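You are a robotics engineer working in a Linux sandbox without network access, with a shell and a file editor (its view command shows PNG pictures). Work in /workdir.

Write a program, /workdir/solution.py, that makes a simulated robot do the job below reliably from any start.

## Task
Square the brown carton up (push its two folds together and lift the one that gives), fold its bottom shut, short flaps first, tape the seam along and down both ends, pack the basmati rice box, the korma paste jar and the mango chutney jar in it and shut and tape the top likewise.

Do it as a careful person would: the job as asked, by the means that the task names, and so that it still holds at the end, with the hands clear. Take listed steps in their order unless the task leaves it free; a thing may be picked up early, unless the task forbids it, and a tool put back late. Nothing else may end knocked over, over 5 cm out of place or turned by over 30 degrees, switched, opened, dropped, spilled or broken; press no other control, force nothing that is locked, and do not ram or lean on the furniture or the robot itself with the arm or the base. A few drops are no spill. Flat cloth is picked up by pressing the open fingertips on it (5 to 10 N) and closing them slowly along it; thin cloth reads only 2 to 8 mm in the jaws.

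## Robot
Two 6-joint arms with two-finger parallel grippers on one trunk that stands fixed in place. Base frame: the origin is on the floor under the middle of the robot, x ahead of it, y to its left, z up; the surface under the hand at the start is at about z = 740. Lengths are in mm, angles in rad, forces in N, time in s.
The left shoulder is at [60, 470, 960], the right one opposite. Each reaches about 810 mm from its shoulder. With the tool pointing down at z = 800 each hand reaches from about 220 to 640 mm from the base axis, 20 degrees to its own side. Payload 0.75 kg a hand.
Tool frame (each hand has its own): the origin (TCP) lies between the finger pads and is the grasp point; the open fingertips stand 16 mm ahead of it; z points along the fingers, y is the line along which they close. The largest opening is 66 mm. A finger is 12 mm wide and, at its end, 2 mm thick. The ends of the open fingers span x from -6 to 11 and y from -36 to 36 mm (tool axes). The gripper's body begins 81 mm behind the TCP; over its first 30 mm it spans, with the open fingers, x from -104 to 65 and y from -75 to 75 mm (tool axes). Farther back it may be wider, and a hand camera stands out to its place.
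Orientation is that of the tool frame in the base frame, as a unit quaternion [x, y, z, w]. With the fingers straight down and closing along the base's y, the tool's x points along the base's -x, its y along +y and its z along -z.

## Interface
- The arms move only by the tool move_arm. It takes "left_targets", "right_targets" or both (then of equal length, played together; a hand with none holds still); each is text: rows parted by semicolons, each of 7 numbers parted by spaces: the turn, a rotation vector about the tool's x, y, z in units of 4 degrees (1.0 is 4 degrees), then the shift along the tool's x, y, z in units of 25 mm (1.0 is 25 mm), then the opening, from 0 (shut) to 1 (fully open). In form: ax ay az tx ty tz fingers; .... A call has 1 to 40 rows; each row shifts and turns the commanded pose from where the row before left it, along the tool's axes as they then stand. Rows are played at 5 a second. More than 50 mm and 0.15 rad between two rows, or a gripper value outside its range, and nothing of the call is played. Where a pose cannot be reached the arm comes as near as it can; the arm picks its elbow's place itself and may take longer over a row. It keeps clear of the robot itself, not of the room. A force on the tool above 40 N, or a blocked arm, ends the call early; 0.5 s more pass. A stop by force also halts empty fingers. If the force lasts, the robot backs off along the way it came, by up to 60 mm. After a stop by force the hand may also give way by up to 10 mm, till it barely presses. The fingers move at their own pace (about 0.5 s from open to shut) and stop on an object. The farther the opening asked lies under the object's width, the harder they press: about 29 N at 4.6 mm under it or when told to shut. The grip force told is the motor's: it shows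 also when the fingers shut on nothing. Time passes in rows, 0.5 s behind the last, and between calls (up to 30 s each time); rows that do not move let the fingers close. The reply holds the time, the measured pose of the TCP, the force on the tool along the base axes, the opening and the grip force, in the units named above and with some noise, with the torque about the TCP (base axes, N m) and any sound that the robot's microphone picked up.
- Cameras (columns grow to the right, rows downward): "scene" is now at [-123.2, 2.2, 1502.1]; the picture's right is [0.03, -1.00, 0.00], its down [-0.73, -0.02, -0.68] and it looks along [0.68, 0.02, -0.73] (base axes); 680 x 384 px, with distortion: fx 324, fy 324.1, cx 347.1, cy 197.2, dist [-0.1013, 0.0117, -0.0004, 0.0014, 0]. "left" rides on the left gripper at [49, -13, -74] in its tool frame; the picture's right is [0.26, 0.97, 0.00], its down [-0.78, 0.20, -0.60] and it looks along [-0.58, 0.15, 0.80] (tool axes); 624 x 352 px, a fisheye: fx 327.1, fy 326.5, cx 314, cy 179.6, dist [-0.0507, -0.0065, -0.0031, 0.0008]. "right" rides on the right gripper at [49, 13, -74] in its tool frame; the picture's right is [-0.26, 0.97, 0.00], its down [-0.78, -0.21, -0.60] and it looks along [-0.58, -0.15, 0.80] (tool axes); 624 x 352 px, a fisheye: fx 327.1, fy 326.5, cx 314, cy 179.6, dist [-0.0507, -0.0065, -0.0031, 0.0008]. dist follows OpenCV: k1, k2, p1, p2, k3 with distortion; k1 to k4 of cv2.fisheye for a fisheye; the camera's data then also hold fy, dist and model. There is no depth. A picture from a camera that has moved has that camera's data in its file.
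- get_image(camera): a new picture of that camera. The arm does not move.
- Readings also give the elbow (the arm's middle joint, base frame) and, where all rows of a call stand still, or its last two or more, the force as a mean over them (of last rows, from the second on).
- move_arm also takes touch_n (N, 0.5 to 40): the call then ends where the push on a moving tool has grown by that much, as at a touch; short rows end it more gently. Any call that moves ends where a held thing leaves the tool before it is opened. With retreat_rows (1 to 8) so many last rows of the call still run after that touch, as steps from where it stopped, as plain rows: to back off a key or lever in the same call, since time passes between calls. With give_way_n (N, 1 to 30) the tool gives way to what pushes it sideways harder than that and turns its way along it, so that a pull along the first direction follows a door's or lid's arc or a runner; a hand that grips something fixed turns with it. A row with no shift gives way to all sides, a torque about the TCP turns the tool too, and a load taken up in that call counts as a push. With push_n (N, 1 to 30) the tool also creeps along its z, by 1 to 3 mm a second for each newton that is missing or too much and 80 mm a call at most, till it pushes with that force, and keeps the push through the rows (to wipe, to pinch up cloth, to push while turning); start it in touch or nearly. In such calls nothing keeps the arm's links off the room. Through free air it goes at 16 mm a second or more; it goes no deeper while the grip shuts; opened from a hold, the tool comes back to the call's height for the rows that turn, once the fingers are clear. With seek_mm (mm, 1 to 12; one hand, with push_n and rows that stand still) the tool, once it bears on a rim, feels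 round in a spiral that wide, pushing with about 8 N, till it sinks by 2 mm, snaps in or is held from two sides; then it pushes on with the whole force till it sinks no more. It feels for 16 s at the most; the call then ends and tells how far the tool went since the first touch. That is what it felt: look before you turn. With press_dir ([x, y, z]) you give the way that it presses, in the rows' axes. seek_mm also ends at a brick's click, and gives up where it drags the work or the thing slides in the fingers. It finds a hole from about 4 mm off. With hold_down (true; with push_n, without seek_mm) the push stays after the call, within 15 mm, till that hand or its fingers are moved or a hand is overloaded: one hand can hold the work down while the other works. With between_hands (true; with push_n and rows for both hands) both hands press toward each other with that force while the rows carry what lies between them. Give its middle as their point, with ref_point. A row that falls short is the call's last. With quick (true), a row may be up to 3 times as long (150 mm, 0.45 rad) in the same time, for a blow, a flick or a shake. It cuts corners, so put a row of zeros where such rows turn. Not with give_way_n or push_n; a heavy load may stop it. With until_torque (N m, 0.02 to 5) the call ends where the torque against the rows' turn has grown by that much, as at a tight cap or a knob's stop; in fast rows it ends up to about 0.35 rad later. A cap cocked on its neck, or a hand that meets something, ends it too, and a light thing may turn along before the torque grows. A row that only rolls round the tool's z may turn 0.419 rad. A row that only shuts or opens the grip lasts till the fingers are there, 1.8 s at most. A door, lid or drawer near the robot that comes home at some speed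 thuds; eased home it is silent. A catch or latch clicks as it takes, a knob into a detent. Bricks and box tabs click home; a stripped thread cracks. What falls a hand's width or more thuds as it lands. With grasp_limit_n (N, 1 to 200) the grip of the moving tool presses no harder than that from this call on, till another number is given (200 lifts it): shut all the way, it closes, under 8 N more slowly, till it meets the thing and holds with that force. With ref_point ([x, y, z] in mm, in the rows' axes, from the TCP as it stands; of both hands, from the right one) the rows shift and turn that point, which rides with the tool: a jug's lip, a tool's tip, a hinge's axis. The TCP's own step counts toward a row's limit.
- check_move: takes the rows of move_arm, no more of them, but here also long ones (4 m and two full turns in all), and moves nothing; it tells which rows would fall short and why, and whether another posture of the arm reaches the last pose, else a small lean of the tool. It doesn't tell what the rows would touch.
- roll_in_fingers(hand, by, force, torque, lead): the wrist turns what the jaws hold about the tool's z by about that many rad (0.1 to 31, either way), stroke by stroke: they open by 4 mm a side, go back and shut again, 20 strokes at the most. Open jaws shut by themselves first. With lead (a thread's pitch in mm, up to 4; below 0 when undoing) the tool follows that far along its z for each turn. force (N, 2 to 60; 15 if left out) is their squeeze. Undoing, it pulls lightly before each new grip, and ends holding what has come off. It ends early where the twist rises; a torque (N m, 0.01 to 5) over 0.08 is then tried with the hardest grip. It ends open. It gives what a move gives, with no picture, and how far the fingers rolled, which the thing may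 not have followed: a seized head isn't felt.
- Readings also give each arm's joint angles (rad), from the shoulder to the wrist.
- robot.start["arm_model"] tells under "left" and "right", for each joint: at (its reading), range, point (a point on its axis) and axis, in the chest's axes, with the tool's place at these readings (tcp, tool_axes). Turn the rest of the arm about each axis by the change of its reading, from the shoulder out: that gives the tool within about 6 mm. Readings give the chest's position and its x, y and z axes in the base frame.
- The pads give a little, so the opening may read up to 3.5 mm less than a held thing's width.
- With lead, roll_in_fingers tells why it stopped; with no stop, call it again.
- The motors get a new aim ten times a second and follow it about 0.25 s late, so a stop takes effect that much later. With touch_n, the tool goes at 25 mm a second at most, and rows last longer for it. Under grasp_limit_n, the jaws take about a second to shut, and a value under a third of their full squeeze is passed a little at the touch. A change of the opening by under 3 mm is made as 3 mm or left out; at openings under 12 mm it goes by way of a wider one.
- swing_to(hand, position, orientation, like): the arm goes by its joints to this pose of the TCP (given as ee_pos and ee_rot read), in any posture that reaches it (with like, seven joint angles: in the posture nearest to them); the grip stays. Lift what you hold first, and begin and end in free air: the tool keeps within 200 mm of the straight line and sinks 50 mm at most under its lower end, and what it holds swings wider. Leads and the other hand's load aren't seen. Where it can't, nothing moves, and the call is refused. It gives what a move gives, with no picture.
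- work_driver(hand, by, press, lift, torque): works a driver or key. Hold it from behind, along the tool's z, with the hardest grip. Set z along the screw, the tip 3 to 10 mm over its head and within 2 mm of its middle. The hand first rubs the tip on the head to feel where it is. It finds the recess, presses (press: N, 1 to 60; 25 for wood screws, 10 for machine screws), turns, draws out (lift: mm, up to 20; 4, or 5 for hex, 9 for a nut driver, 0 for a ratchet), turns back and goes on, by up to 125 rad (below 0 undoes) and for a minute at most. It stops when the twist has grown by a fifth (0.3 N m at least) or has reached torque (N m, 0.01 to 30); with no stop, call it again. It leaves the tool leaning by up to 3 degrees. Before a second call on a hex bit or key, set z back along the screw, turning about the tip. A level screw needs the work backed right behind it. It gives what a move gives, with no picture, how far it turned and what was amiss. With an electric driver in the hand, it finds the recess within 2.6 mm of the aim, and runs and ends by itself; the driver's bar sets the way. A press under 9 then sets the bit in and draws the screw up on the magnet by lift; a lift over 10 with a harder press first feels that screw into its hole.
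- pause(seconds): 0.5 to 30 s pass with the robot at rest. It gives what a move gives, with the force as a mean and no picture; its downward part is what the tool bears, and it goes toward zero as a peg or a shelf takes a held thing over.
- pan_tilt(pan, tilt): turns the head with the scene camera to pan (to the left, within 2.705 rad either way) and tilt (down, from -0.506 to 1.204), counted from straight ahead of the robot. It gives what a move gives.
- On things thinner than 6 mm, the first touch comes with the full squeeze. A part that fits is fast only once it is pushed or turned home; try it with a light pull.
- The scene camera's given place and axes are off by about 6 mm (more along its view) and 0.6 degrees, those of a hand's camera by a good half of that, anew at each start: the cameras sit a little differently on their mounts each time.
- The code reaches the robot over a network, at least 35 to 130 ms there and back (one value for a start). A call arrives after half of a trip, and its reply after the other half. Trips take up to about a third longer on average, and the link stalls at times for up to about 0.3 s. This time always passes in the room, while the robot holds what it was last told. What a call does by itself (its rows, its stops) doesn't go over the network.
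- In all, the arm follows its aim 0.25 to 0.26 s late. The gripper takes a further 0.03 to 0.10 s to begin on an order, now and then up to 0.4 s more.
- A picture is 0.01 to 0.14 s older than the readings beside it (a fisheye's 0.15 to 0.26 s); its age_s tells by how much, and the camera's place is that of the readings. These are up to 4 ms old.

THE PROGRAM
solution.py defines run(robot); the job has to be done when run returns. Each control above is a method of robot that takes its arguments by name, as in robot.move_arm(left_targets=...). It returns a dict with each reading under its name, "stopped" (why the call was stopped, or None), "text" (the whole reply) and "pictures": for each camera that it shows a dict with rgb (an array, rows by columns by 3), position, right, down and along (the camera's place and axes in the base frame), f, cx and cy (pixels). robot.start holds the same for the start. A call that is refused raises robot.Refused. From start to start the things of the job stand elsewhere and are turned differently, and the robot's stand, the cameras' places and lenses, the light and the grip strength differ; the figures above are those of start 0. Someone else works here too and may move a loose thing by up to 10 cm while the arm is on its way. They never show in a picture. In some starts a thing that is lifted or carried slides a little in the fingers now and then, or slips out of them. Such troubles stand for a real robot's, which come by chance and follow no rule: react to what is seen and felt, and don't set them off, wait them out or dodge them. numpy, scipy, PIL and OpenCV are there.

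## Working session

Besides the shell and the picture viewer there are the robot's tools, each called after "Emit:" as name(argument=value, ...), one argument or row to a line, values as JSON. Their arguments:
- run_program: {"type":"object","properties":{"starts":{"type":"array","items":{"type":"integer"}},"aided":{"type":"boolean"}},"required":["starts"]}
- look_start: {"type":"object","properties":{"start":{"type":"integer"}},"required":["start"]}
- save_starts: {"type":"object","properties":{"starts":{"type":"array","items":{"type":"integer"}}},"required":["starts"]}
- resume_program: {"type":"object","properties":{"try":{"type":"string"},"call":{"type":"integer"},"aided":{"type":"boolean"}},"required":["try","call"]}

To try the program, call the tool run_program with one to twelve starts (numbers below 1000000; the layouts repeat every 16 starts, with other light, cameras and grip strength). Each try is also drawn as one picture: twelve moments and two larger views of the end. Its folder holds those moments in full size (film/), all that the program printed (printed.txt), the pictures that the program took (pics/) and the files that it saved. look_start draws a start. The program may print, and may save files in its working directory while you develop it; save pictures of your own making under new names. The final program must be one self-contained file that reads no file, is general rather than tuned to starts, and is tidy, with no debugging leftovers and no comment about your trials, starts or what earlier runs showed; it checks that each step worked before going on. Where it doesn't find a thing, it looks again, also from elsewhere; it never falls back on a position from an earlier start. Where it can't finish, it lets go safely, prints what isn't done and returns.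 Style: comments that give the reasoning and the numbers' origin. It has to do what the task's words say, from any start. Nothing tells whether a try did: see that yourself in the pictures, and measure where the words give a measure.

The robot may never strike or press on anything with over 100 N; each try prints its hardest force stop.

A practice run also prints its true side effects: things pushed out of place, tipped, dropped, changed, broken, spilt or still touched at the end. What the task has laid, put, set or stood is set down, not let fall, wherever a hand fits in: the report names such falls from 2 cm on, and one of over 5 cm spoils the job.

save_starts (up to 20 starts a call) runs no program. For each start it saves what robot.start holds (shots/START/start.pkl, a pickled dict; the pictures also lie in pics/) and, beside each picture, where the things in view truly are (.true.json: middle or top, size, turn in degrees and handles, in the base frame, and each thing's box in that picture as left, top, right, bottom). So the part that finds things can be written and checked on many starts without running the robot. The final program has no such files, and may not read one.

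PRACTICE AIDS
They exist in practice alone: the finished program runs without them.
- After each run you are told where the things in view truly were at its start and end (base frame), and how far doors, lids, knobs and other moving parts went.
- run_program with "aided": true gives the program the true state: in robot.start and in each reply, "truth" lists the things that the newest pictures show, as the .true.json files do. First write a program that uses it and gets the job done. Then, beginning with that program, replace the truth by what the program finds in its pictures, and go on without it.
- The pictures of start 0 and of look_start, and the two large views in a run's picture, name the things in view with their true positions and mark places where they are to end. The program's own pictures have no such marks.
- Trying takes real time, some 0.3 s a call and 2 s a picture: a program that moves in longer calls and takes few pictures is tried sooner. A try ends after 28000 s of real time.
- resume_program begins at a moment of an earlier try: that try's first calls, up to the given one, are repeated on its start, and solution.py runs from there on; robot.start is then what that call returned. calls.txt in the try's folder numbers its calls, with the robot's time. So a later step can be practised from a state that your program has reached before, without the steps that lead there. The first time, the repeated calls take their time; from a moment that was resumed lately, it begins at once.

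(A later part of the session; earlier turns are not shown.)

```bash
cd /workdir && ./sl 50 24 24 130 | cut -c1-230; ./sl 45 17 17 130 | cut -c1-230; cat dev/over.py | head -120
```

```text
== 24 fold_top @502 t=1050 real 1175
 [505] l [143 181 964] e[1 2 -1] F[0 -1 5] | r [384 -221 959] e[-3 -4 -6] F[-8 -5 -1] | (320,-51) 56 btf=-42 ftf=-37 ltf=-38 lw=89 rtf=-36
 [506] l [171 74 897] e[-1 1 0] F[1 -1 5] | r [472 -152 893] e[-2 -2 -5] F[-2 -2 2] | (320,-51) 56 btf=-42 ftf=-37 ltf=-38 lw=89 rtf=-36
 [507] carton_by_hands 0.4s: upright [316.7 -47.9] psi 56.9 sh 90 flaps [90 90 90 90 -35 -35 -40 -40] | err [4.6 0.9] 0.6 true sh 89 [90 90 90 90 -38 -36 -37 -42] ti
 [508] l [280 4 856] e[-1 2 -1] F[-1 2 6] | r [372 -86 857] e[8 -7 0] F[3 -1 6] | (320,-51) 56 btf=-42 ftf=-37 lw=89
 [509] l [278 7 840] e[2 2 -3] F[-2 6 3] | r [389 -93 811] e[-27 21 1] F[-16 -5 12] | (322,-52) 57 ftf=-37 ltf=109 lw=89 rtf=150
 [510] r [370 -90 864] e[-5 -4 -20] F[-1 0 -5] | (322,-52) 57 btf=-42 ftf=-37 ltf=110 lw=89 rtf=84
 [511] r [304 -169 955] e[-2 1 -10] F[7 9 0] | (322,-52) 57 btf=-42 ftf=-37 ltf=110 lw=89 rtf=84
 [512] r [302 -468 1057] e[-3 -298 92] F[7 0 2] | 
 [513] r [190 -284 962] e[0 -2 -3] F[6 3 2] | (322,-52) 57 btf=-42 ftf=-37 ltf=110 lw=89 rtf=84
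 [514] r [252 -193 897] e[0 -1 -2] F[1 0 5] | (322,-52) 57 btf=-42 ftf=-37 ltf=110 lw=89 rtf=84
 [515] r [328 -84 851] e[2 -6 -1] F[-4 -9 11] | (343,4) 84 btf=3 ftf=-37 ltf=109 lw=89 rtf=84
 [516] l [230 105 954] e[1 1 -11] F[5 -10 -1] | (343,4) 84 btf=3 ftf=-37 ltf=66 lw=89 rtf=84
 [517] l [302 470 1056] e[72 365 91] F[7 0 3] | 
 [518] l [310 182 962] e[0 2 -3] F[1 0 4] | (343,4) 84 btf=3 ftf=-37 ltf=66 lw=89 rtf=84
 [519] l [381 97 897] e[0 1 -2] F[1 -1 4] | (343,4) 84 btf=3 ftf=-37 ltf=66 lw=89 rtf=84
 [520] l [314 -14 852] e[7 4 0] F[2 -2 5] | (343,4) 84 btf=3 ftf=-43 ltf=82 lw=89 rtf=84
 [521] l [312 0 908] e[-5 3 -24] F[1 -2 -7] | r [313 -95 915] e[-4 -2 -17] F[0 1 -8] | (340,6) 84 btf=3 ftf=-38 ltf=66 lw=89 rtf=84
 [522] l [264 94 953] e[-1 0 -12] F[5 -8 0] | r [254 -182 958] e[0 1 -7] F[6 6 0] | (340,6) 84 btf=3 ftf=-38 ltf=66 lw=89 rtf=84
 [523] l [299 469 1051] e[35 375 86] F[2 0 -5] | 
 [524] r [299 -469 1052] e[44 -285 87] F[2 0 -5] | 
-- @524
 carton score 416.79
 [525] carton 1.0s: upright [421.1 3.1] psi 82.3 sh 90 flaps [90 90 90 90 97 93 -36 0]
 [526] goods 0.0s: 
== 17 fold_top @318 t=682 real 788
 [321] l [143 176 965] e[0 2 0] F[0 -2 4] | r [390 -218 959] e[-2 -3 -6] F[-8 -5 0] | (318,-49) 57 btf=-41 ftf=-39 ltf=-36 lw=87 rtf=-35
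 [322] l [171 71 895] e[-2 2 -2] F[0 -1 5] | r [477 -152 892] e[-2 -4 -6] F[-9 -6 1] | (318,-49) 57 btf=-41 ftf=-39 ltf=-36 lw=87 rtf=-35
 [323] carton_by_hands 0.4s: upright [320.2 -48.6] psi 57.2 sh 90 flaps [90 90 90 90 -35 -35 -40 -40] | err [-1.8 1.3] 0.2 true sh 87 [90 90 90 90 -36 -35 -39 -41] t
 [324] l [282 3 853] e[-1 3 -4] F[-3 5 5] | r [376 -87 856] e[7 -8 -1] F[2 -1 7] | (318,-49) 57 btf=-41 ftf=-39 ltf=93 lw=87
 [325] l [281 5 840] e[2 2 -2] F[-1 6 3] | r [392 -92 811] e[-28 21 0] F[-15 -5 11] | (320,-49) 58 ftf=-39 ltf=108 lw=87 rtf=150
 [326] r [374 -91 861] e[-6 -5 -23] F[2 2 -6] | (320,-49) 58 btf=-41 ftf=-39 ltf=108 lw=87
 [327] r [307 -172 955] e[-2 -1 -10] F[8 8 0] | (320,-49) 58 btf=-41 ftf=-39 ltf=108 lw=87
 [328] r [303 -469 1056] e[-6 -298 91] F[8 1 2] | 
 [329] r [194 -286 962] e[0 -3 -3] F[6 2 1] | (320,-49) 58 btf=-41 ftf=-39 ltf=109 lw=87
 [330] r [260 -196 898] e[1 -2 -2] F[0 0 4] | (320,-49) 58 btf=-41 ftf=-39 ltf=109 lw=87
 [331] r [331 -82 859] e[0 -3 7] F[-7 -12 21] | (321,-48) 58 ftf=-39 ltf=109 lw=87
 [332] l [233 103 953] e[1 0 -12] F[4 -8 0] | (321,-47) 58 ftf=-39
 [333] l [302 470 1056] e[70 368 91] F[7 0 2] | 
 [334] l [309 181 964] e[-1 2 -1] F[2 0 3] | (321,-47) 58 ftf=-39
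 [335] l [383 98 897] e[1 2 -3] F[1 0 4] | (321,-47) 58 ftf=-39
 [336] l [320 -16 858] e[10 4 6] F[-2 8 15] | (321,-47) 58 lw=87
 [337] l [318 -1 909] e[-2 3 -23] F[1 -1 -6] | r [317 -96 914] e[-4 -2 -18] F[0 1 -6] | (321,-47) 58 btf=53 ftf=47 lw=87
 [338] l [267 92 954] e[0 0 -11] F[5 -8 -1] | r [256 -186 956] e[-2 -2 -9] F[7 5 0] | (321,-47) 58 btf=53 ftf=47 lw=87
 [339] l [299 469 1052] e[32 376 87] F[0 0 -3] | 
 [340] r [300 -469 1052] e[41 -284 87] F[1 0 -6] | 
-- @340
 carton score 716.92
 [341] carton 1.0s: upright [323. -46.1] psi 57.9 sh 90 flaps [90 90 90 90 85 89 48 48]
 [342] goods 0.0s: 
 [343] tape_on 0.1s: (0, 0, 0)

# ---------------- development overlay ----------------
import os, pickle, sys, traceback, time
np.set_printoptions(precision=1, suppress=True, linewidth=220)
TRUTH = {}; FRESH = set(); N = [0]
def _short(n): return n.replace('brown carton ', '')
_call = Arms.call
def call(self, control, **k):
    N[0] += 1
    try: r = _call(self, control, **k)
    except Setback:
        N[0] -= 1; raise
    if control in ('get_image', 'move_arm') and r.get('truth'): FRESH.clear()
    for t in r.get('truth', []):
        TRUTH[_short(t['name'])] = t
        if control in ('get_image', 'move_arm'): FRESH.add(_short(t['name']))
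    for l in r['text'].split('\n'):
        if not l.startswith(('time', 'left_', 'right_', 'chest', 'head pan', 'taken', 'stops so far', 'left joints allow', 'right joints allow', 'heard: rip')) or 'snap' in l or 'thud' in l: print(f'    >>[{N[0]}]', l[:250])
    if control == 'get_image':
        c = k['camera']; os.makedirs('p', exist_ok=True); p = r['pictures'][c]
        pickle.dump((p, r.get('truth'), {a: v for a, v in self.reply.items() if a not in ('pictures', 'truth')}, dict(NOTE)), open(f'p/{N[0]:03d}{c[0]}.pkl', 'wb'))
    elif VERBOSE[0] and control in ('move_arm', 'swing_to'):
        hs = [h for h in HANDS if h + '_targets' in k or k.get('hand') == h]
        print(f'  [{N[0]}]', *[f'{h[0]} {self.measured(h).p.round().astype(int)} e{(self.measured(h).p - self.aim[h].p).round().astype(int)} F{self.force(h).round().astype(int)} w{self.width(h)} |' for h in hs], (gun_brief(self, r) if JOB[0].gun_rest else brief()) if control == 'move_arm' else '')
        if VERBOSE[0] > 1:
            if VERBOSE[0] == 2 and 'tape' in LOUD and not (JOB[0].gun_rest and self.measured('right').p[1] > -300): return r
            NOTE.clear(); NOTE['what'] = 'film'; self.call('get_image', camera='scene')
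            if JOB[0].gun_rest: print('        ', gun_brief(self, r))
            for c in ('right', 'left')[:VERBOSE[0] - 2]: self.call('get_image', camera=c)
    return r
Arms.call = call
VERBOSE = [0]; NOTE = {}
WALLS = ('left', 'right', 'front', 'back')
def angles(all=False):
    return ' '.join(''.join(w[0] for w in k.split()) + f"={TRUTH[k]['now']:.0f}" for k in sorted(FRESH) if 'now' in TRUTH[k] and 1.5 < abs(TRUTH[k]['now']) and (k == "left wall" or not 88 < TRUTH[k]["now"] < 92) and k not in ('back wall', 'right wall'))
def gun_brief(a, r):
    j = JOB[0]; f = j.carton.frame; top = vec(0, 0, HINGE.get(j.carton.stance, 0) + 2); m = a.measured('right')
    return f'est {(j.roller_at(f) - top).round().astype(int)}' + (f' true {(f.local(true_roller(TRUTH, m.axes)) - top).round().astype(int)}' if 'red tape gun' in FRESH else '') + ' RIP' * r['text'].replace('grip', '').count('rip')
def brief():
    try: c = true_carton(TRUTH, FRESH, JOB[0].carton)
    except Exception: c = None
    return (f"({c.frame.c[0]:.0f},{c.frame.c[1]:.0f}) {wrap(c.frame.psi):.0f} t{NOTE['tilt']:.0f} " if c else '') + angles()
def true_carton(T, fresh, guess=None):
    sh = next((f(T[k]['now']) for k, f in (('left wall', lambda a: a), ('right wall', lambda a: a), ('back wall', lambda a: 180 - a)) if k in fresh and 'now' in T[k]), T['left wall']['now'] if 'left wall' in T else guess.shear if guess else 90)
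    d = vec(-sin(sh), -cos(sh), 0)
    mid = {'front': -76.75 * d, 'back': 76.75 * d, 'left': 111.75 * Y, 'right': -111.75 * Y}
    if sh < 60:
        o = -75 * d; n = vec(-cos(sh), sin(sh), 0); e = 3.5 * X
        mid = {'front': o, 'back': -o - e, 'left': 110 * Y - e, 'right': -110 * Y}
    A, B = [], []
    for s in WALLS:
        k = 'brown carton' if s == 'front' else s + ' wall'
        if k in fresh: A.append(mid[s]); B.append(T[k]['centre'])
        for end, z in (('bottom', -1), ('top', 1)):
            k = f'{s} {end} flap'
            if k in fresh: A.append(mid[s] + z * Z * (51 if s in ('front', 'back') else 47)); B.append(T[k]['pivot'])
    if 'brown carton' in fresh and 'inside' in fresh:
        C = vec(*T['brown carton']['centre']); y = heading(T['brown carton']['yaw']); y = y * np.sign(y @ (guess.frame.u if guess else Y))
        A += [mid['front'] + vec(-76.5, 0, -45), mid['front'] + 100 * Y]; B += [T['inside']['top'], C + 100 * y]
    if len(A) < 3: return None
    A, B = np.array(A), np.array(B, float); R = Rotation.align_vectors(B - B.mean(0), A - A.mean(0))[0].as_matrix(); c = B.mean(0) - R @ A.mean(0)
    st = max(((LYING, -R[2, 0]), (ON_SIDE, R[2, 0]), (UPRIGHT, R[2, 2]), (BOTTOM_UP, -R[2, 2]), ('end', abs(R[2, 1]))), key=lambda x: x[1])
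    if st[0] == LYING: c = c + R @ mid['front']
    flaps = tuple(T[k]['now'] if k in T else (guess.flaps[i] if guess else 0) for i, k in enumerate(f'{s} {e} flap' for e in ('bottom', 'top') for s in WALLS))
    out = Carton(st[0], Frame(c, bearing(R[:, 1]) - 90), sh, flaps); NOTE['tilt'] = np.degrees(np.arccos(min(1, st[1]))); NOTE['z'] = c[2]
    return out
def tell(c): return f'{c.stance} {c.frame.c[:2]} psi {wrap(c.frame.psi):.1f} sh {c.shear:.0f} flaps {np.round(c.flaps).astype(int)}'
TNAME = {RICE: 'basmati rice box', KORMA: 'korma paste jar', MANGO: 'mango chutney jar'}
def true_gun(T):
    g = T['red tape gun']; return Frame(g['centre'], g['yaw'])
def true_roller(T, axes):
    g = T['red tape gun']; C = vec(*g['centre']); e = unit(C - g['handles'][0]); up = -(axes @ turn(Y, -GUN_LEAN))[:, 2]
    gz = unit(up - e * (e @ up)); gx = turn(gz, -10.36) @ e
    return C + 138 * gx - 55 * np.cross(gz, gx)
def after(cls, name, report, what=None):
    old = getattr(cls, name)
    def new(s, *a, **k):
        NOTE.clear(); NOTE.update(what=what or name, args=plain(a)); t = time.process_time()
        r = old(s, *a, **k)
        try: print(f'   [{N[0]}] {name} {time.process_time() - t:.1f}s:', report(r, *a, **k))
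        except Exception as x: print(f'   [{N[0]}] {name}: (no report: {x!r})')
        return r
    new.__name__ = name; setattr(cls, name, new)
def plain(o):
    if type(o).__name__ in ('Pose', 'Carton', 'Good'): return {'_t': type(o).__name__, 'a': plain(tuple(o))}
    if isinstance(o, Frame): return {'_t': 'Frame', 'a': (o.c, o.psi)}
    if type(o) in (list, tuple): return type(o)(map(plain, o))
    if type(o) is dict: return {k: plain(v) for k, v in o.items()}
    return o
def r_carton(c, guess, *a):
    t = true_carton(TRUTH, FRESH, guess) if TRUTH else None
    if t is None: return tell(c)
    pickle.dump((t.stance, t.frame.c, t.frame.psi, t.shear, t.flaps, NOTE['tilt'], NOTE['z']), open(f'p/{N[0]:03d}.true', 'wb'))
    d = t.frame.local(c.frame.c)[:2]; dpsi = wrap(c.frame.psi - t.frame.psi); bad = norm(d) > 12 or abs(dpsi) > 4 or abs(c.shear - t.shear) > 8 or c.stance != t.stance
    return f"{tell(c)} | err {d} {dpsi:.1f} true {t.stance if t.stance != c.stance else ''} sh {t.shear:.0f} {np.round(t.flaps).astype(int)} tilt {NOTE['tilt']:.0f}" + (' EYE-OFF' if bad else '')
def r_good(n, g):
    t = TRUTH.get(TNAME[n]); return f'{n[0]} {g.p} {g.yaw:.0f}' + (f" err {(g.p - t['centre'])[:2]} {wrap(g.yaw - t['yaw'], 180) if n == RICE else 0:.0f} z {t['centre'][2]:.0f} tilt {t.get('tilt')}" if t else '')
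def r_gun(g, *a):
    t = true_gun(TRUTH) if 'red tape gun' in TRUTH else None
    return f'{g.c[:2]} {g.psi:.0f}' + (f' err {(g.c - t.c)[:2]} {wrap(g.psi - t.psi):.0f}' if t else '')
def r_roller(r, guess, *a):
    m = JOB[0].arms.measured('right'); G = turn(Y, GUN_LEAN); f = JOB[0].carton.frame
    return f'{G @ r} guess {G @ guess} at {f.local(m.p + m.axes @ r)}' + (f' true {f.local(true_roller(TRUTH, m.axes))}' if 'red tape gun' in FRESH else '')
after(Eyes, 'calibrate', lambda r, c: ' '.join(map(str, [*JOB[0].arms.offsets.values(), *JOB[0].eyes.mounts.values()])), 'calib')
after(Eyes, 'carton', r_carton); after(Eyes, 'carton_by_hands', r_carton); after(Eyes, 'carton_under_hand', lambda r, h, c: c.frame.local(r.c)[:2])
after(Eyes, 'goods', lambda r, *a: ' | '.join(r_good(n, g) for n, g in r.items()))
after(Eyes, 'good_under_hand', lambda r, n, g: r_good(n, r), 'good'); after(Eyes, 'room', lambda *a: '')
after(Eyes, 'gun', r_gun); after(Eyes, 'gun_under_hand', r_gun, 'gun hover'); after(Eyes, 'roller', r_roller); after(Eyes, 'tape_on', lambda r, c: r)
_find = Eyes.find
def find(s, what, hand, detect, least, view=None):
    def told(v):
        r = detect(v); print(f'      {what} score {r[0]:.2f}' + (' LOW' if r[0] < least else '')); return r
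    return _find(s, what, hand, told, least, view)
Eyes.find = find
import warnings; warnings.simplefilter("ignore")
JOB = []
def save(job):
    os.makedirs('state', exist_ok=True); a = job.arms
    pickle.dump(plain(dict(job={k: v for k, v in vars(job).items() if k not in ('arms', 'eyes')}, aim=a.aim, cal=(a.offsets, job.eyes.mounts), i=STEP[0], T=TRUTH,
                           reply={k: v for k, v in a.reply.items() if k != 'pictures'})), open(f'state/{N[0]}.pkl', 'wb')); STEP[1] = N[0]
```

```bash
cd /workdir && ./sl 45 12 16 130 | cut -c1-200; sed -n 120,200p dev/over.py
```

```text
== 12 set_upright @230 t=502 real 605
 [232] r [267 -154 997] e[-1 -2 -3] F[0 -1 4] w66.0 | (361,-21) 54 lw=87
 [233] r [270 -149 910] e[0 -1 -2] F[0 1 4] w66.0 | (361,-21) 54 lw=87
 [234] carton_by_hands 0.2s: on its side [361.7 -21.7] psi 54.0 sh 90 flaps [90 90 90 90 0 0 0 0] | err [-1. -0.4] -0.3 true sh 87 [90 90 90 90 1 -1 1 0] tilt 0
 [235] r [295 -113 895] e[-3 -4 -5] F[-5 -6 1] w66.0 | (361,-21) 54 lw=87
 [236] r [299 -107 904] e[0 2 4] F[0 -2 10] w15.6 | (366,-15) 54 ftf=-6 lw=87
 [237] r [323 -93 1010] e[4 -3 -5] F[-5 -6 -4] w3.3 | (341,-74) 55 t22 btf=2 ftf=-59 ltf=3 lw=87
 [238] r [383 13 909] e[0 0 6] F[-6 -9 11] w2.4 | (344,-52) 59 t9 ftf=16 lw=87
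 [239] r [384 11 898] e[1 -2 -5] F[0 -1 3] w39.4 | (338,-60) 59 ftf=4 lw=87
 [240] r [321 -79 945] e[-1 0 -15] F[8 10 -1] w39.4 | (338,-60) 59 ftf=4 lw=87
 [241] r [302 -469 1056] e[-20 -390 96] F[6 0 1] w39.4 | 
-- @241
 carton score 744.44
 [242] carton 0.7s: upright [340.6 -61.9] psi 59.5 sh 90 flaps [90 90 90 90 0 0 0 0] | err [-2.6 -0.1] 0.5 true sh 87 [90 90 90 90 1 -1 4 1] tilt 1
== 13 splay @241 t=526 real 632
 [243] l [214 94 959] e[-1 4 -6] F[-2 7 -2] | r [345 -193 959] e[-2 -5 -6] F[-6 -6 -1] | (338,-60) 59 ftf=4 lw=87
 [244] l [257 -14 915] e[1 -2 4] F[1 -2 11] | r [426 -113 917] e[1 -2 6] F[2 1 15] | (338,-60) 59 ftf=4 lw=87 rtf=-2
 [245] l [207 23 870] e[9 0 -3] F[4 -7 4] | r [472 -138 872] e[-11 8 -1] F[-9 -3 5] | (338,-59) 58 ftf=4 ltf=-73 lw=87 rtf=-71
 [246] l [238 1 905] e[-2 3 -7] F[-3 10 -1] | r [439 -124 891] e[-2 -3 -20] F[15 12 -2] | (337,-60) 58 ftf=4 ltf=-37 lw=87 rtf=-36
 [247] l [202 100 955] e[1 0 -10] F[2 -9 0] | r [358 -195 954] e[-2 0 -11] F[9 7 0] | (337,-60) 58 ftf=4 ltf=-37 lw=87 rtf=-36
 [248] l [302 469 1056] e[101 370 91] F[7 0 1] | 
 [249] r [302 -469 1056] e[-57 -274 91] F[6 0 2] | 
 carton score 806.24
 [250] carton 0.9s: upright [338.2 -61.6] psi 59.0 sh 90 flaps [90 90 90 90 -35 -35 0 0] | err [-1.8 -1.1] 1.1 true sh 87 [90 90 90 90 -37 -36 4 1] tilt 1
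 [251] l [309 90 958] e[-2 4 -7] F[-4 5 0] | r [242 -209 964] e[0 -2 -1] F[0 0 4] | (337,-60) 58 ftf=4 ltf=-37 lw=87 rtf=-36
 [252] l [367 -12 925] e[-4 -5 10] F[3 -6 16] | r [309 -113 923] e[4 4 9] F[2 4 15] | (337,-60) 58 btf=5 ftf=10 ltf=-37 lw=87 rtf=-36
 [253] l [397 43 869] e[-10 -10 4] F[1 -4 9] | r [271 -173 869] e[1 3 4] F[1 4 8] | (337,-60) 58 btf=-81 ftf=-78 ltf=-36 lw=87 rtf=-36
 [254] l [380 13 907] e[-1 4 -8] F[-10 11 -2] | r [294 -137 910] e[-2 -4 -5] F[-4 -6 0] | (337,-59) 59 btf=-41 ftf=-39 ltf=-36 lw=87 rtf=-36
 [255] l [317 100 952] e[-1 1 -13] F[8 -8 0] | r [234 -222 958] e[1 1 -7] F[5 8 0] | (336,-59) 59 btf=-41 ftf=-39 ltf=-36 lw=87 rtf=-36
 [256] l [302 469 1056] e[-16 370 91] F[6 0 2] | 
 [257] r [300 -470 1052] e[67 -248 87] F[2 0 -5] | 
-- @257
 carton score 896.32
 [258] carton 0.9s: upright [338.9 -59.5] psi 59.2 sh 90 flaps [90 90 90 90 -35 -35 -40 -40] | err [-2.1 1. ] 0.7 true sh 87 [90 90 90 90 -36 -36 -39 -41] tilt 0
 rice box score 1.01
 korma jar score 0.76
 mango jar score 0.71
 [259] goods 0.3s: r [530.8 258.2 0. ] -12 err [6.8 -0.8] 1 z 773 tilt 0 | k [342. 209. 0.] 0 err [8. 0.] 0 z 773 tilt 0 | m [285. 278. 0.] 0 err [-1. -2.] 0 z 773 t
== 14 pack @257 t=572 real 668
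 [260] l [527 261 981] e[-4 3 -6] F[-13 4 -3] w66.0 | (337,-59) 59 ftf=-39
 [261] l [530 260 842] e[0 2 -3] F[0 -1 3] w66.0 | (337,-59) 59 t1 
 [262] good_under_hand 0.5s: r [526.5 258.1 -0.1] -13 err [2.5 -0.9] 0 z 773 tilt 0
 [263] l [526 259 837] e[-1 3 -8] F[5 -2 2] w66.0 | (337,-59) 59 t1 
 [264] l [526 259 809] e[-1 3 -4] F[0 1 3] w66.0 | (337,-59) 59 t1 
 [265] l [526 259 796] e[-1 3 -4] F[2 0 4] w66.0 | (337,-59) 59 t1 
 [266] l [525 259 796] e[-2 2 -4] F[-6 4 4] w44.4 | (337,-59) 59 t1 
 [267] l [526 257 991] e[-1 1 -24] F[0 0 -8] w44.4 | (337,-59) 59 ftf=-39
 [268] l [289 -29 996] e[-1 2 -19] F[4 -10 1] w44.4 | (337,-59) 59 btf=-41 ftf=-39 ltf=-36 lw=87 rtf=-36
 [269] l [289 -27 865] e[-2 4 -12] F[-4 10 -1] w44.4 | (337,-59) 59 btf=-41 ftf=-39 ltf=-36 lw=87 rtf=-36
 [270] l [281 -20 811] e[-2 6 -21] F[6 -14 -4] w44.4 | (334,-59) 58 btf=-41 ftf=-39 ltf=-36 lw=87 rtf=-36
 [271] l [281 -20 811] e[-2 6 -21] F[7 -16 -5] w44.4 | (334,-59) 58 btf=-41 ftf=-39 ltf=-36 lw=87 rtf=-36
 [272] l [281 -20 810] e[-2 5 -19] F[6 -10 -4] w44.4 | (334,-59) 58 btf=-41 ftf=-39 ltf=-36 lw=87 rtf=-36
 [273] l [278 -15 807] e[-3 5 -22] F[7 -17 -4] w55.4 | (323,-52) 57 btf=-41 ftf=-39 ltf=-36 lw=87 rtf=-36
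 [274] l [280 -20 990] e[-1 1 -25] F[2 -4 -4] w55.4 | (323,-52) 57 btf=-41 ftf=-39 ltf=-36 lw=87 rtf=-36
 [275] l [302 470 1057] e[21 490 42] F[6 1 3] w55.4 | 
-- @275
 carton score 790.22
 [276] carton 0.5s: upright [324.5 -52. ] psi 58.1 sh 90 flaps [90 90 90 90 -35 -35 -40 -40] | err [-1.2 0.8] 1.2 true sh 87 [90 90 90 90 -36 -36 -39 -41] tilt 1
 korma jar score 0.75
 mango jar score 0.71
 [277] goods 0.2s: k [342. 209. 0.] 0 err [8. 0.] 0 z 773 tilt 0 | m [285. 278. 0.] 0 err [-1. -2.] 0 z 773 tilt 0
== 15 pack @275 t=607 real 698
 [278] l [338 212 981] e[-4 3 -6] F[-6 5 -1] w66.0 | (323,-52) 57 ftf=-39 ltf=-36 lw=87
 [279] l [341 211 842] e[-1 2 -3] F[2 -1 4] w66.0 | (323,-52) 57 ftf=-39 ltf=-36 lw=87
 [280] good_under_hand 0.1s: k [338.6 206.9 -1.2] -29 err [4.6 -2.1] 0 z 773 tilt 0
 [281] l [338 209 840] e[-2 4 -5] F[-4 5 1] w66.0 | (323,-52) 57 ftf=-39 ltf=-36 lw=87
 [282] l [339 208 810] e[-1 2 -2] F[0 0 4] w66.0 | (323,-52) 57 ftf=-39 ltf=-36 lw=87
 [283] l [340 208 796] e[0 2 -2] F[1 -1 4] w66.0 | (323,-52) 57 ftf=-39 ltf=-36 lw=87
 [284] l [339 207 796] e[-1 2 -2] F[0 1 8] w47.5 | (323,-52) 57 ftf=-39 ltf=-36 lw=87
 [285] l [338 207 1000] e[-1 2 -15] F[1 -2 -6] w43.3 | (323,-52) 57 ftf=-39 ltf=-36 lw=87
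 [286] l [326 -75 1000] e[-3 4 -15] F[-7 14 -5] w43.3 | (323,-52) 57 btf=-41 ftf=-39 ltf=-36 lw=87 rtf=-36
 [287] l [326 -73 867] e[-3 5 -11] F[-6 12 -1] w43.3 | (323,-52) 57 btf=-41 ftf=-39 ltf=-36 lw=87 rtf=-36
 [288] l [329 -80 867] e[-3 4 -12] F[-10 19 -2] w43.3 | (323,-52) 57 btf=-41 ftf=-39 ltf=-36 lw=87 rtf=-36
 [289] l [295 -72 819] e[1 6 -14] F[-4 14 -2] w43.3 | (323,-52) 57 btf=-41 ftf=-39 ltf=-36 lw=87
 [290] l [293 -74 819] e[0 4 -8] F[0 1 3] w43.3 | (323,-52) 57 btf=-41 ftf=-39 ltf=-36 lw=87
 [291] l [294 -75 817] e[0 3 -6] F[3 -3 4] w43.3 | (323,-52) 57 btf=-41 ftf=-39 ltf=-36 lw=87
 [292] l [295 -75 815] e[1 2 -4] F[2 -3 6] w43.3 | (323,-52) 57 btf=-41 ftf=-39 ltf=-36 lw=87
 [293] l [296 -76 813] e[2 2 -2] F[2 -3 7] w43.3 | (323,-52) 57 btf=-41 ftf=-39 ltf=-36 lw=87
 [294] l [296 -77 811] e[2 1 1] F[0 1 8] w43.3 | (323,-52) 57 btf=-41 ftf=-39 ltf=-36 lw=87
 [295] l [296 -76 806] e[3 2 -1] F[2 -5 9] w43.3 | (320,-51) 57 btf=-41 ftf=-39 ltf=-36 lw=87 rtf=-36
 [296] l [297 -76 806] e[3 2 3] F[-4 12 12] w43.3 | (320,-51) 57 btf=-41 ftf=-39 ltf=-36 lw=87 rtf=-36
 [297] l [297 -75 800] e[0 1 -3] F[0 2 6] w54.1 | (319,-50) 56 btf=-41 ftf=-39 ltf=-36 lw=87 rtf=-35
 [298] l [295 -75 986] e[-1 1 -29] F[1 -2 -4] w54.3 | (319,-50) 56 btf=-41 ftf=-39 ltf=-36 lw=87 rtf=-35
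 [299] l [302 469 1056] e[6 545 41] F[6 1 2] w54.3 | 
-- @299
 carton score 770.03
 [300] carton 0.5s: upright [320.9 -49.9] psi 56.8 sh 90 flaps [90 90 90 90 -35 -35 -40 -40] | err [-1.7 0.8] 0.8 true sh 87 [90 90 90 90 -36 -35 -39 -41] tilt 1
 mango jar score 0.71
 [301] goods 0.1s: m [285. 278. 0.] 0 err [-1. -2.] 0 z 773 tilt 0
== 16 pack @299 t=647 real 746
 [302] l [285 280 985] e[0 2 -2] F[0 1 3] w66.0 | (319,-50) 56 ftf=-39 ltf=-36 lw=87
 [303] l [283 279 845] e[-2 1 0] F[1 -1 4] w66.0 | (319,-50) 56 ftf=-39 ltf=-36 lw=87
 [304] good_under_hand 0.2s: m [290. 278.2 0.2] -27 err [4. -1.8] 0 z 773 tilt 0
 [305] l [287 280 843] e[-5 3 -2] F[-5 4 1] w66.0 | (319,-50) 56 ftf=-39 ltf=-36 lw=87
 [306] l [291 277 810] e[-1 0 -1] F[2 0 4] w66.0 | (319,-50) 56 ftf=-39 ltf=-36 lw=87
 [307] l [291 277 795] e[-1 0 -2] F[0 1 4] w66.0 | (319,-50) 56 ftf=-39 ltf=-36 lw=87
 [308] l [291 277 795] e[-1 0 -2] F[0 1 4] w47.5 | (319,-50) 56 ftf=-39 ltf=-36 lw=87
 [309] l [290 279 1003] e[-2 2 -12] F[2 -2 -6] w43.6 | (319,-50) 56 btf=-41 ftf=-39 ltf=-36 lw=87
 [310] l [366 -49 1004] e[-1 3 -11] F[-6 10 -3] w43.6 | (319,-50) 56 btf=-41 ftf=-39 ltf=-36 lw=87 rtf=-35
 [311] l [365 -47 866] e[-2 5 -11] F[-10 18 -2] w43.6 | (319,-50) 56 btf=-41 ftf=-39 rtf=-35
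 [312] l [368 -52 865] e[-1 5 -12] F[-11 19 -2] w43.6 | (319,-50) 56 btf=-41 ftf=-39 rtf=-35
 [313] l [326 -8 809] e[-1 7 -23] F[10 -18 -6] w43.3 | (319,-49) 56 ftf=-39 ltf=-36 lw=87
 [314] l [326 -8 809] e[-1 7 -23] F[10 -16 -5] w43.3 | (319,-49) 56 ftf=-39 ltf=-36 lw=87
 [315] l [327 -9 808] e[0 7 -20] F[9 -16 -3] w43.3 | (319,-49) 56 ftf=-39 ltf=-36 lw=87
 [316] l [325 -4 810] e[-2 5 -18] F[9 -17 -4] w54.3 | (318,-49) 57 ftf=-39 ltf=-36 lw=87
 [317] l [327 -9 990] e[0 0 -25] F[3 -4 -4] w54.3 | (318,-49) 57 btf=-41 ftf=-39 ltf=-36 lw=87 rtf=-35
 [318] l [302 470 1056] e[-25 479 41] F[6 0 2] w54.3 | 
-- @318
 carton score 713.74
 [319] carton 0.4s: upright [320.2 -49.2] psi 58.1 sh 90 flaps [90 90 90 90 -35 -35 -40 -40] | err [-2.2 0.4] 1.1 true sh 87 [90 90 90 90 -36 -35 -39 -41] tilt 1
 [320] goods 0.0s: 
                           reply={k: v for k, v in a.reply.items() if k != 'pictures'})), open(f'state/{N[0]}.pkl', 'wb')); STEP[1] = N[0]
STEP = [0, 0]
class Enough(Exception): pass
_to_do, _count, _back = Job.to_do, Job.count, Job.stand_back
def to_do(s): save(s); print(f'-- @{N[0]}'); return _to_do(s)
def count(s, name):
    if name != 'setback':
        STEP[0] += 1
        if name == STOP or STEP[0] > LAST: raise Enough
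        VERBOSE[0] = LOUD.get(name, 1); print(f'== {STEP[0]} {name} @{STEP[1]} t={s.arms.reply["time"]:.0f} real {time.time() - T0:.0f}')
    elif s.tries[name] >= PATIENCE: raise GiveUp('patience')
    return _count(s, name)
def where(): return ' < '.join(f'{f.name}:{f.lineno}' for f in traceback.extract_tb(sys.exc_info()[2])[::-1] if f.name not in ('new', 'call', 'go_on', 'work', 'run', 'find'))
def stand_back(s):
    print(f'!! [{N[0]}] {sys.exc_info()[1]} :: {where()}')
    NOTE.clear(); NOTE['what'] = 'film'; s.arms.call('get_image', camera='scene'); _back(s)
Job.to_do, Job.count, Job.stand_back = to_do, count, stand_back
def revive(o):
    if isinstance(o, dict): return globals()[o['_t']](*map(revive, o['a'])) if '_t' in o else {k: revive(v) for k, v in o.items()}
    if type(o) in (list, tuple): return type(o)(map(revive, o))
    return o
def run(robot):
    old = sys.stdout; sys.stdout = open('log.txt', 'w', buffering=1)
    job = Job(robot); JOB.append(job)
    try:
        if RESUME:
            st, n = min(((revive(pickle.load(open(f'/workdir/runs/{r}/state/{c}.pkl', 'rb'))), c) for r, c in RESUME), key=lambda x: abs(x[0]['reply']['time'] - robot.start.get('time', 0)))
            vars(job).update(st['job']); job.arms.aim = st['aim']; job.arms.offsets, job.eyes.mounts = st['cal']; STEP[0] = st['i']; TRUTH.update(st['T']); N[0] = n; job.arms.reply = st['reply']
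            job.tries = Counter(job.tries); job.tries['setback'] = 0; job.go_on(lost=True)
        else: job.work()
        print('== done @', N[0], f'real {time.time() - T0:.0f}')
    except Enough: print('== enough @', N[0])
    except Exception as x:
        print(f'!! END [{N[0]}] {x!r} :: {where()}')
        try: NOTE['what'] = 'film'; job.arms.call('get_image', camera='scene')
        except Exception: pass
    sys.stdout = old
T0 = time.time()
```

```bash
cd /workdir && W=170 ./sl 53 18 21 130 | cut -c1-170 | grep -v "score" | sed 's/btf=.*//; s/ftf=.*//' | head -110; cat sl
```

```text
== 18 pack @327 t=701 real 773
 [330] l [336 351 984] e[0 1 -3] F[0 0 2] w65.6 | (341,-69) 58 t1 
 [331] l [336 349 845] e[0 -1 0] F[2 -1 4] w65.6 | (341,-69) 58 t1 
 [332] good_under_hand 0.5s: r [333.2 346.5 -1.2] 90 err [-2.8 4.5] 1 z 773 tilt 0
 [333] l [333 348 843] e[0 1 -2] F[5 -2 2] w65.6 | (341,-69) 58 t1 
 [334] l [333 347 811] e[0 0 0] F[2 -1 5] w65.6 | (341,-69) 58 t1 
 [335] l [334 346 796] e[1 -1 0] F[1 -2 4] w65.6 | (341,-69) 58 t1 
 [336] l [333 346 795] e[0 -1 -1] F[-1 0 7] w44.5 | (341,-69) 58 t1 
 [337] l [331 349 1003] e[-2 2 -12] F[1 -2 -9] w44.5 | (341,-69) 58 
 [338] l [294 -31 1002] e[-1 3 -13] F[-8 18 -8] w44.5 | (341,-69) 58 
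 [339] l [293 -29 865] e[-2 5 -12] F[-8 17 -3] w44.5 | (341,-69) 58 
 [340] l [295 -35 865] e[-1 5 -12] F[-9 19 -4] w44.5 | (341,-69) 58 
 [341] l [287 -28 807] e[-1 7 -25] F[9 -23 -6] w44.5 | (339,-69) 57 t1 
 [342] l [287 -28 807] e[-1 7 -25] F[9 -21 -7] w44.5 | (339,-69) 57 t1 
 [343] l [287 -28 806] e[-1 6 -22] F[8 -19 -6] w44.5 | (339,-69) 57 t1 
 [344] l [284 -22 808] e[-3 6 -21] F[2 -7 -5] w55.4 | (331,-66) 56 t7 
 [345] l [287 -27 988] e[0 2 -27] F[0 -1 -7] w55.4 | (326,-66) 56 t11 
 [346] l [302 470 1057] e[15 499 42] F[8 0 3] w55.4 | 
-- @346
 [347] carton 0.4s: upright [332.4 -67.5] psi 58.9 sh 90 flaps [90 90 90 90 -35 -35 -40 -40] | err [-7. 2.] 3.2 true sh 87 [90 90 90 90 -37 -36 -38 -42] tilt 10
 [348] goods 0.2s: k [347. 221. 0.] 0 err [6. 5.] 0 z 773 tilt 0 | m [463. 233. 0.] 0 err [-4. 4.] 0 z 773 tilt 0
== 19 pack @346 t=739 real 807
 [349] l [344 224 981] e[-3 3 -6] F[-7 7 -1] w66.0 | (326,-66) 56 t12 
 [350] l [346 222 844] e[-1 1 -1] F[2 -2 4] w66.0 | (326,-66) 56 t12 
 [351] good_under_hand 0.1s: k [341.5 219.6 -1.6] -29 err [0.5 3.6] 0 z 773 tilt 0
 [352] l [343 220 843] e[0 1 -2] F[4 -2 3] w66.0 | (326,-66) 56 t12 
 [353] l [343 220 810] e[1 1 0] F[2 -2 4] w66.0 | (326,-66) 56 t12 
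 [354] l [342 220 795] e[0 1 -1] F[3 -2 4] w66.0 | (326,-66) 56 t12 
 [355] l [342 220 794] e[0 1 -2] F[-1 1 6] w50.0 | (326,-66) 56 t12 
 [356] l [339 220 999] e[-3 1 -16] F[1 -1 -9] w44.5 | (326,-66) 56 t12 
 [357] l [333 -91 999] e[-4 3 -16] F[-8 18 -6] w44.5 | (326,-66) 56 t11 
 [358] l [335 -89 863] e[-2 5 -14] F[-11 21 -3] w44.5 | (326,-66) 56 t11 
 [359] l [337 -93 863] e[-3 5 -14] F[-10 23 -2] w44.5 | (326,-66) 56 t11 
 [360] l [300 -88 813] e[-2 5 -18] F[5 -12 -3] w44.5 | (326,-66) 56 t11 
 [361] l [300 -88 813] e[-2 5 -15] F[0 -2 -1] w44.5 | (326,-66) 56 t11 
 [362] l [300 -89 813] e[-1 4 -11] F[-1 2 2] w44.5 | (326,-66) 56 t11 
 [363] l [298 -84 805] e[-2 5 -19] F[8 -18 -2] w55.4 | (325,-66) 56 t11 
 [364] l [300 -88 985] e[0 1 -30] F[1 -1 -6] w55.4 | (326,-66) 56 t11 
 [365] l [302 469 1056] e[2 558 41] F[8 -1 3] w55.4 | 
-- @365
 [366] carton 0.5s: upright [328.6 -66.2] psi 58.6 sh 90 flaps [90 90 90 90 -35 -35 -40 -40] | err [-3.1 1.4] 3.1 true sh 87 [90 90 90 90 -36 -36 -38 -42] tilt 10
 [367] goods 0.1s: m [463. 233. 0.] 0 err [-4. 4.] 0 z 773 tilt 0
== 20 pack @365 t=775 real 859
 [368] l [458 235 980] e[-5 2 -7] F[-11 6 -2] w66.0 | (328,-66) 58 t8 
 [369] l [462 234 843] e[-1 1 -2] F[1 -1 3] w66.0 | (328,-66) 58 t8 
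 [370] good_under_hand 0.1s: m [468.4 235.8 -1.2] -18 err [1.4 6.8] 0 z 773 tilt 0
 [371] l [464 238 839] e[-5 3 -6] F[-11 5 0] w66.0 | (328,-66) 58 t8 
 [372] l [468 237 809] e[-1 2 -3] F[3 -2 4] w66.0 | (328,-66) 58 t8 
 [373] l [469 236 796] e[-1 1 -2] F[3 -2 4] w66.0 | (328,-66) 58 t8 
 [374] l [469 236 796] e[-1 1 -2] F[1 0 9] w48.6 | (328,-66) 58 t8 
 [375] l [467 237 991] e[-2 2 -24] F[2 -1 -6] w43.9 | (328,-66) 58 t8 
 [376] l [373 -63 999] e[-2 4 -16] F[-9 17 -5] w43.9 | (326,-66) 56 t11 
 [377] l [372 -62 865] e[-3 5 -13] F[-12 19 -3] w43.9 | (326,-66) 56 t11 
 [378] l [375 -66 864] e[-3 5 -13] F[-12 22 -4] w43.9 | (326,-66) 56 t11 
 [379] l [334 -27 812] e[0 5 -21] F[9 -18 -3] w43.9 | (313,-69) 69 t6 
 [380] l [334 -27 812] e[0 5 -21] F[10 -18 -4] w43.9 | (313,-69) 69 t6 
 [381] l [334 -27 810] e[-1 6 -18] F[10 -19 -2] w43.9 | (314,-69) 69 t4 
 [382] l [334 -27 810] e[0 5 -14] F[5 -10 1] w43.9 | (314,-69) 69 t4 
 [383] l [331 -22 803] e[-2 4 -21] F[11 -22 -2] w54.7 | (317,-69) 69 t2 
 [384] l [332 -26 987] e[-2 0 -28] F[1 -1 -6] w54.7 | (312,-69) 69 t6 
 [385] l [303 470 1057] e[-31 497 42] F[9 0 4] w54.7 | 
-- @385
 [386] carton 0.5s: upright [317.1 -66.2] psi 70.8 sh 90 flaps [90 90 90 90 -35 -35 -40 -40] | err [-3.4 4.6] 2.5 true sh 87 [90 90 90 90 -36 -36 -37 -42] tilt 4
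 [387] goods 0.0s: 
== 21 fold_top @385 t=813 real 925
 [388] l [128 125 965] e[1 1 0] F[0 -2 4] | r [403 -199 958] e[-4 -3 -7] F[-9 -5 -1] | (312,-69) 69 t6 
 [389] l [146 17 896] e[-2 1 -1] F[0 -2 4] | r [493 -131 891] e[-1 -3 -6] F[-5 -3 3] | (312,-69) 69 t6 
 [390] carton_by_hands 0.4s: upright [318. -65.7] psi 70.6 sh 90 flaps [90 90 90 90 -35 -35 -40 -40] | err [-4. 5.2] 1.7 true sh 87 [90 90 90 90 -36 -36 -37 -42] tilt 6
 [391] l [274 -23 856] e[4 3 -1] F[2 2 6] | r [387 -93 864] e[16 -8 7] F[8 1 12] | (312,-68) 70 t4 
 [392] l [270 -20 839] e[5 5 -4] F[-2 9 4] | r [403 -89 810] e[-25 18 -1] F[-17 -7 8] | (322,-69) 72 
 [393] r [376 -92 864] e[-7 -3 -19] F[0 1 -5] | (313,-69) 72 t8 
 [394] r [310 -171 955] e[-2 2 -10] F[8 8 0] | (310,-69) 72 t11 
 [395] r [302 -469 1056] e[-9 -296 91] F[7 1 2] | 
 [396] r [213 -305 963] e[0 -2 -2] F[6 0 2] | (310,-69) 72 t11 
 [397] r [286 -224 899] e[-1 -1 0] F[2 0 4] | (310,-69) 72 t11 
 [398] r [347 -104 861] e[16 -10 9] F[-2 -11 18] | (310,-21) 104 t9 
 [399] l [223 78 953] e[0 1 -12] F[4 -13 1] | (310,-20) 104 t8 
 [400] l [302 470 1056] e[79 393 91] F[8 -2 4] | 
 [401] l [281 180 964] e[1 2 -1] F[2 -1 4] | (310,-20) 104 t8 
 [402] l [347 91 898] e[0 1 -1] F[1 -1 5] | (310,-20) 104 t7 
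 >>[403] stopped in row 30 (left hand): the force on the tool passed its limit at 40 N (the readings are from after the stop); the commanded pose is now the measured one
 [403] l [314 -26 866] e[12 13 14] F[-2 6 -2] | (312,-22) 102 t5 
fold_top: stopped in row 30 (left hand): the force on the tool passed its limit at 40 N (the readings are from after the stop); the commanded pose is now the measured one
!! [403] stopped in row 30 (left hand): the force on the tool passed its limit at 40 N (the readings are from after the stop); the commanded pose is now the measured one 
 [405] l [313 -25 1025] e[-1 1 -15] F[1 -1 -6] | (313,-22) 102 t5 
 [406] r [350 -108 1034] e[19 -14 -6] F[1 2 -5] | (309,-22) 102 t10 
 [407] l [302 469 1056] e[-12 494 16] F[8 -1 3] | 
 [408] r [302 -469 1057] e[-30 -375 17] F[6 0 2] | 
-- @408
 [409] carton 2.8s: upright [303.2 -17.8] psi 100.4 sh 90 flaps [90 90 90 90 93 81 0 -12]
 [410] goods 0.0s: 
#!/bin/bash
# sl start step [laststep] [run]: log of these steps
n=${4:-$(ls /workdir/runs | sort | tail -1 | cut -c1-3)}
awk -v a=$2 -v b=${3:-$2} '/^== [0-9]/{f=($2>=a&&$2<=b)} f' /workdir/runs/${n}_start$1/log.txt | grep -v '^  File\|^Trace\|^ *$\|^    [a-z]' | sed 's/\[ \+/[/g; s/  \+/ /g; s/ lw=90//; s/ t0//; s/ w0.0//g' | cut -c1-${W:-165}
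```

```bash
cd /workdir && cat vis/lib.py | head -90; ls shots | head -50; cat src/d4_eyes.py
```

```text
import glob,pickle,sys,os,time
for f in sorted(glob.glob('/workdir/src/[a-d]*.py')): exec(compile(open(f).read(),f,'exec'))
np.set_printoptions(precision=1,suppress=True,linewidth=200)
def load(f): return pickle.load(open(f,'rb'))
def shots(what,pat='1*',cam='*'):
    for f in sorted(glob.glob(f'/workdir/runs/{pat}/p/*{cam}.pkl')):
        d=load(f)
        if len(d)<4: continue
        p,t,r,n=d
        if n.get('what')==what: yield f,p,{x['name']:x for x in t or []},r,n
def tag(f): return f.split('/')[-3].replace('_start','s')+'/'+f.split('/')[-1][:-4]
def meas(r,h): return Pose(vec(*r[h+'_ee_pos']),Rotation.from_quat(r[h+'_ee_rot']).as_matrix())
def grid(ims,cols,out='/workdir/work/a.png'):
    h=max(a.shape[0] for a in ims); w=max(a.shape[1] for a in ims); rows=-(-len(ims)//cols); M=np.zeros((h*rows,w*cols,3),np.uint8)
    for i,a in enumerate(ims):
        a=np.clip(a,0,255); a=a if a.ndim==3 else np.dstack([a]*3)
        M[i//cols*h:i//cols*h+a.shape[0],i%cols*w:i%cols*w+a.shape[1]]=a
    cv2.imwrite(out,M[...,::-1])
def label(a,t):
    a=np.ascontiguousarray(np.clip(a,0,255).astype(np.uint8)); cv2.putText(a,t,(2,11),0,.4,(0,255,255),1); return a
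def first_truth(run,name):
    for f in sorted(glob.glob(f'{run}/p/*.pkl')):
        for x in load(f)[1] or []:
            if x['name']==name: return x
from functools import lru_cache
@lru_cache(None)
def cal_of(run):
    S=sorted(glob.glob(f'{run}/state/*.pkl'),key=lambda s:-int(os.path.basename(s)[:-4]))
    s=load(S[0]) if S else {}
    if 'cal' in s: return s['cal']
    return {h:np.zeros(6) for h in HANDS},{**{h:np.zeros(6) for h in HANDS},'scene':np.r_[0,0,0,np.degrees(Rotation.from_matrix(s.get('mend',np.eye(3))).as_rotvec())]}
def view_of(f,p=None,scale=1):
    d=load(f); cam={'l':'left','r':'right','s':'scene'}[f[-5]]; v=View(d[0],scale)
    v.eye,v.axes=true_camera(Shot(cam,v,None if cam=='scene' else meas(d[2],cam)),*cal_of(f.split('/p/')[0]))
    return v
def true_hand(f,h): return bent(h,meas(load(f)[2],h),cal_of(f.split('/p/')[0])[0][h])
def draw(v,c,img=None,col=(0,255,0),k=3):
    P,T,W=outline(c,v.eye,6); f=c.frame; px=v.pixels(f.c+P[:,:1]*f.u+P[:,1:2]*f.w+P[:,2:]*Z)
    if img is None: img=cv2.resize(np.uint8(v.rgb),None,fx=k,fy=k,interpolation=cv2.INTER_CUBIC)
    for x,y in np.int32((px+.5)*k): cv2.circle(img,(x,y),1,col,-1)
    return img,px.mean(0)*k
def crop(img,c,w=400,h=330): return cv2.getRectSubPix(img,(w,h),(float(c[0]),float(c[1])))
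def revive(o):
    if isinstance(o, dict): return globals()[o['_t']](*map(revive, o['a'])) if '_t' in o else {k: revive(v) for k, v in o.items()}
    if type(o) in (list, tuple): return type(o)(map(revive, o))
    return o
0
1
10
11
12
13
14
15
2
3
4
5
6
7
8
9


class Eyes:
    """Takes the pictures and finds the things of the job in them."""

    def __init__(self, arms):
        self.arms, self.mounts = arms, {camera: np.zeros(6) for camera in CAMERAS}

    def shot(self, camera, scale=1):
        view = View(self.arms.call("get_image", camera=camera)["pictures"][camera], scale)
        return Shot(camera, view, self.arms.reading(camera) if camera in HANDS else None)

    def view(self, camera="scene", scale=1):
        shot = self.shot(camera, scale)
        shot.view.eye, shot.view.axes = true_camera(shot, self.arms.offsets, self.mounts)
        return shot.view

    def calibrate(self, carton):
        """Hands and cameras are up to 20 mm and 6 degrees from where they are read; looks at the table take that out."""
        arms, shots = self.arms, [self.shot("scene")]
        # One hand comes in over the middle as the other goes out.
        for left, right in zip(LOOKS, LOOKS[::-1]):
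            arms.swing({"left": pose_for("left", left).gripping(1), "right": pose_for("right", right * MIRROR).gripping(1)})
            arms.call("pause", seconds=0.5)
            shots += [self.shot(hand) for hand in HANDS]
        arms.offsets, self.mounts = calibration(shots, surface_with(carton.frame))
        for hand in HANDS:
            arms.put_at(hand, HOME[hand])

    def find(self, what, hand, detect, least, view=None):
        """Tries the head's camera, then the hand's own from four places, its picture shrunk to the head's scale."""
        score, found = detect(view or self.view())
        if score >= least:
            return found
        for x, y in ((300, 470), (420, 330), (300, 240), (360, 60)):
            self.arms.swing({hand: within_reach(hand, Pose(vec(x, y * SIDE[hand], 1060), DOWN, 1))})
            score, found = detect(self.view(hand, 0.5))
            if score >= least:
                self.arms.put_at(hand, HOME[hand])
                return found
        raise Setback(f"the {what} is nowhere to be seen")

    def carton(self, expected, before, lost):
        """The carton after a step, which may have left it as before; with lost, it may be anywhere near."""
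        ranges = {k: (int(min(pair)) - 16, min(int(max(pair)) + 16, 108 if k % 4 < 2 else 92))
                  for k, pair in enumerate(zip(expected.flaps, before.flaps)) if np.ptp(pair) > 15}

        def detect(view):
            edges, reach = Edges(view), (170, 44) if lost else (110, 16)
            score, carton = located(edges, expected, *reach)
            if before is not expected:
                other_score, other = located(edges, before, *reach)
                if other_score > 1.1 * score:
                    score, carton = other_score, other
            return score, fit_flaps(edges, carton, dict(reversed(ranges.items())))

        # The score is in mm of edge, each worth about 0.3: even the shut carton has more than 350.
        return self.find("carton", "right", detect, 270)

    def carton_by_hands(self, guess, mm=0):
        """The carton while the hands hide part of it."""
        return located(Edges(self.view()), guess, mm, 12)[1]

    def carton_under_hand(self, hand, carton):
        """The hand's camera errs as the hand's readings do, so the frame that it sees is the right one for that hand."""
        return Frame(carton.frame.c + offset_in(self.view(hand, 0.3), carton), carton.frame.psi)

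    def goods(self, names, last):
        view = self.view()
        return {name: self.find(name, "left", rice_in if name == RICE else lambda v: jar_in(v, name, last.get(name)), 0.5, view)
                for name in names}

    def good_under_hand(self, name, good):
        score, seen = top_in(self.view("left"), name, good)
        if score < (0.55 if name == RICE else 0.8):
            raise Setback(f"the {name} is not under the hand")
        return seen

    def room(self, name, good):
        return room_in(self.view(), name, good)

    def gun(self):
        return self.find("tape gun", "right", gun_in, 0.5)

    def gun_under_hand(self, gun):
        score, seen = handle_in(self.view("right"), gun)
        if score < 0.7:
            raise Setback("the tape gun is not under the hand")
        return seen

    def roller(self, guess, normal, origin=None):
        """The roller in the right tool's axes. It lies in a plane through the origin, or else through the guess."""
        view, hand = self.view(), self.arms.measured("right")
        lying, expected = hand.axes @ turn(Y, -GUN_LEAN), hand.p + hand.axes @ guess
        plane = expected if origin is None else origin, normal
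        score, seen = roller_in(view, lying[:, (1, 0, 2)] * (-1, 1, -1), view.onto(expected, *plane))
        return hand.axes.T @ (view.onto(seen if score > 0.55 else expected, *plane) - hand.p)

    def tape_on(self, carton):
        """The share of the seam under tape, and its lengths down both ends; the right hand looks behind the carton."""
        view = self.view()
        if tape_along(view, carton) < 0.5:
            return 0, 0, 0
        pose = Pose(carton.frame.at(-205, -15, HINGE[carton.stance] + 60), turn(Z, carton.frame.psi + 90) @ DOWN, 1)
        self.arms.swing({"right": within_reach("right", pose)})
        behind = self.view("right", 0.3)
        behind.eye -= offset_in(behind, carton._replace(flaps=SHUT[carton.stance]))
        self.arms.put_at("right", HOME["right"])
        return tape_along(view, carton), tape_down(view, carton, 1), tape_down(behind, carton, -1)
```

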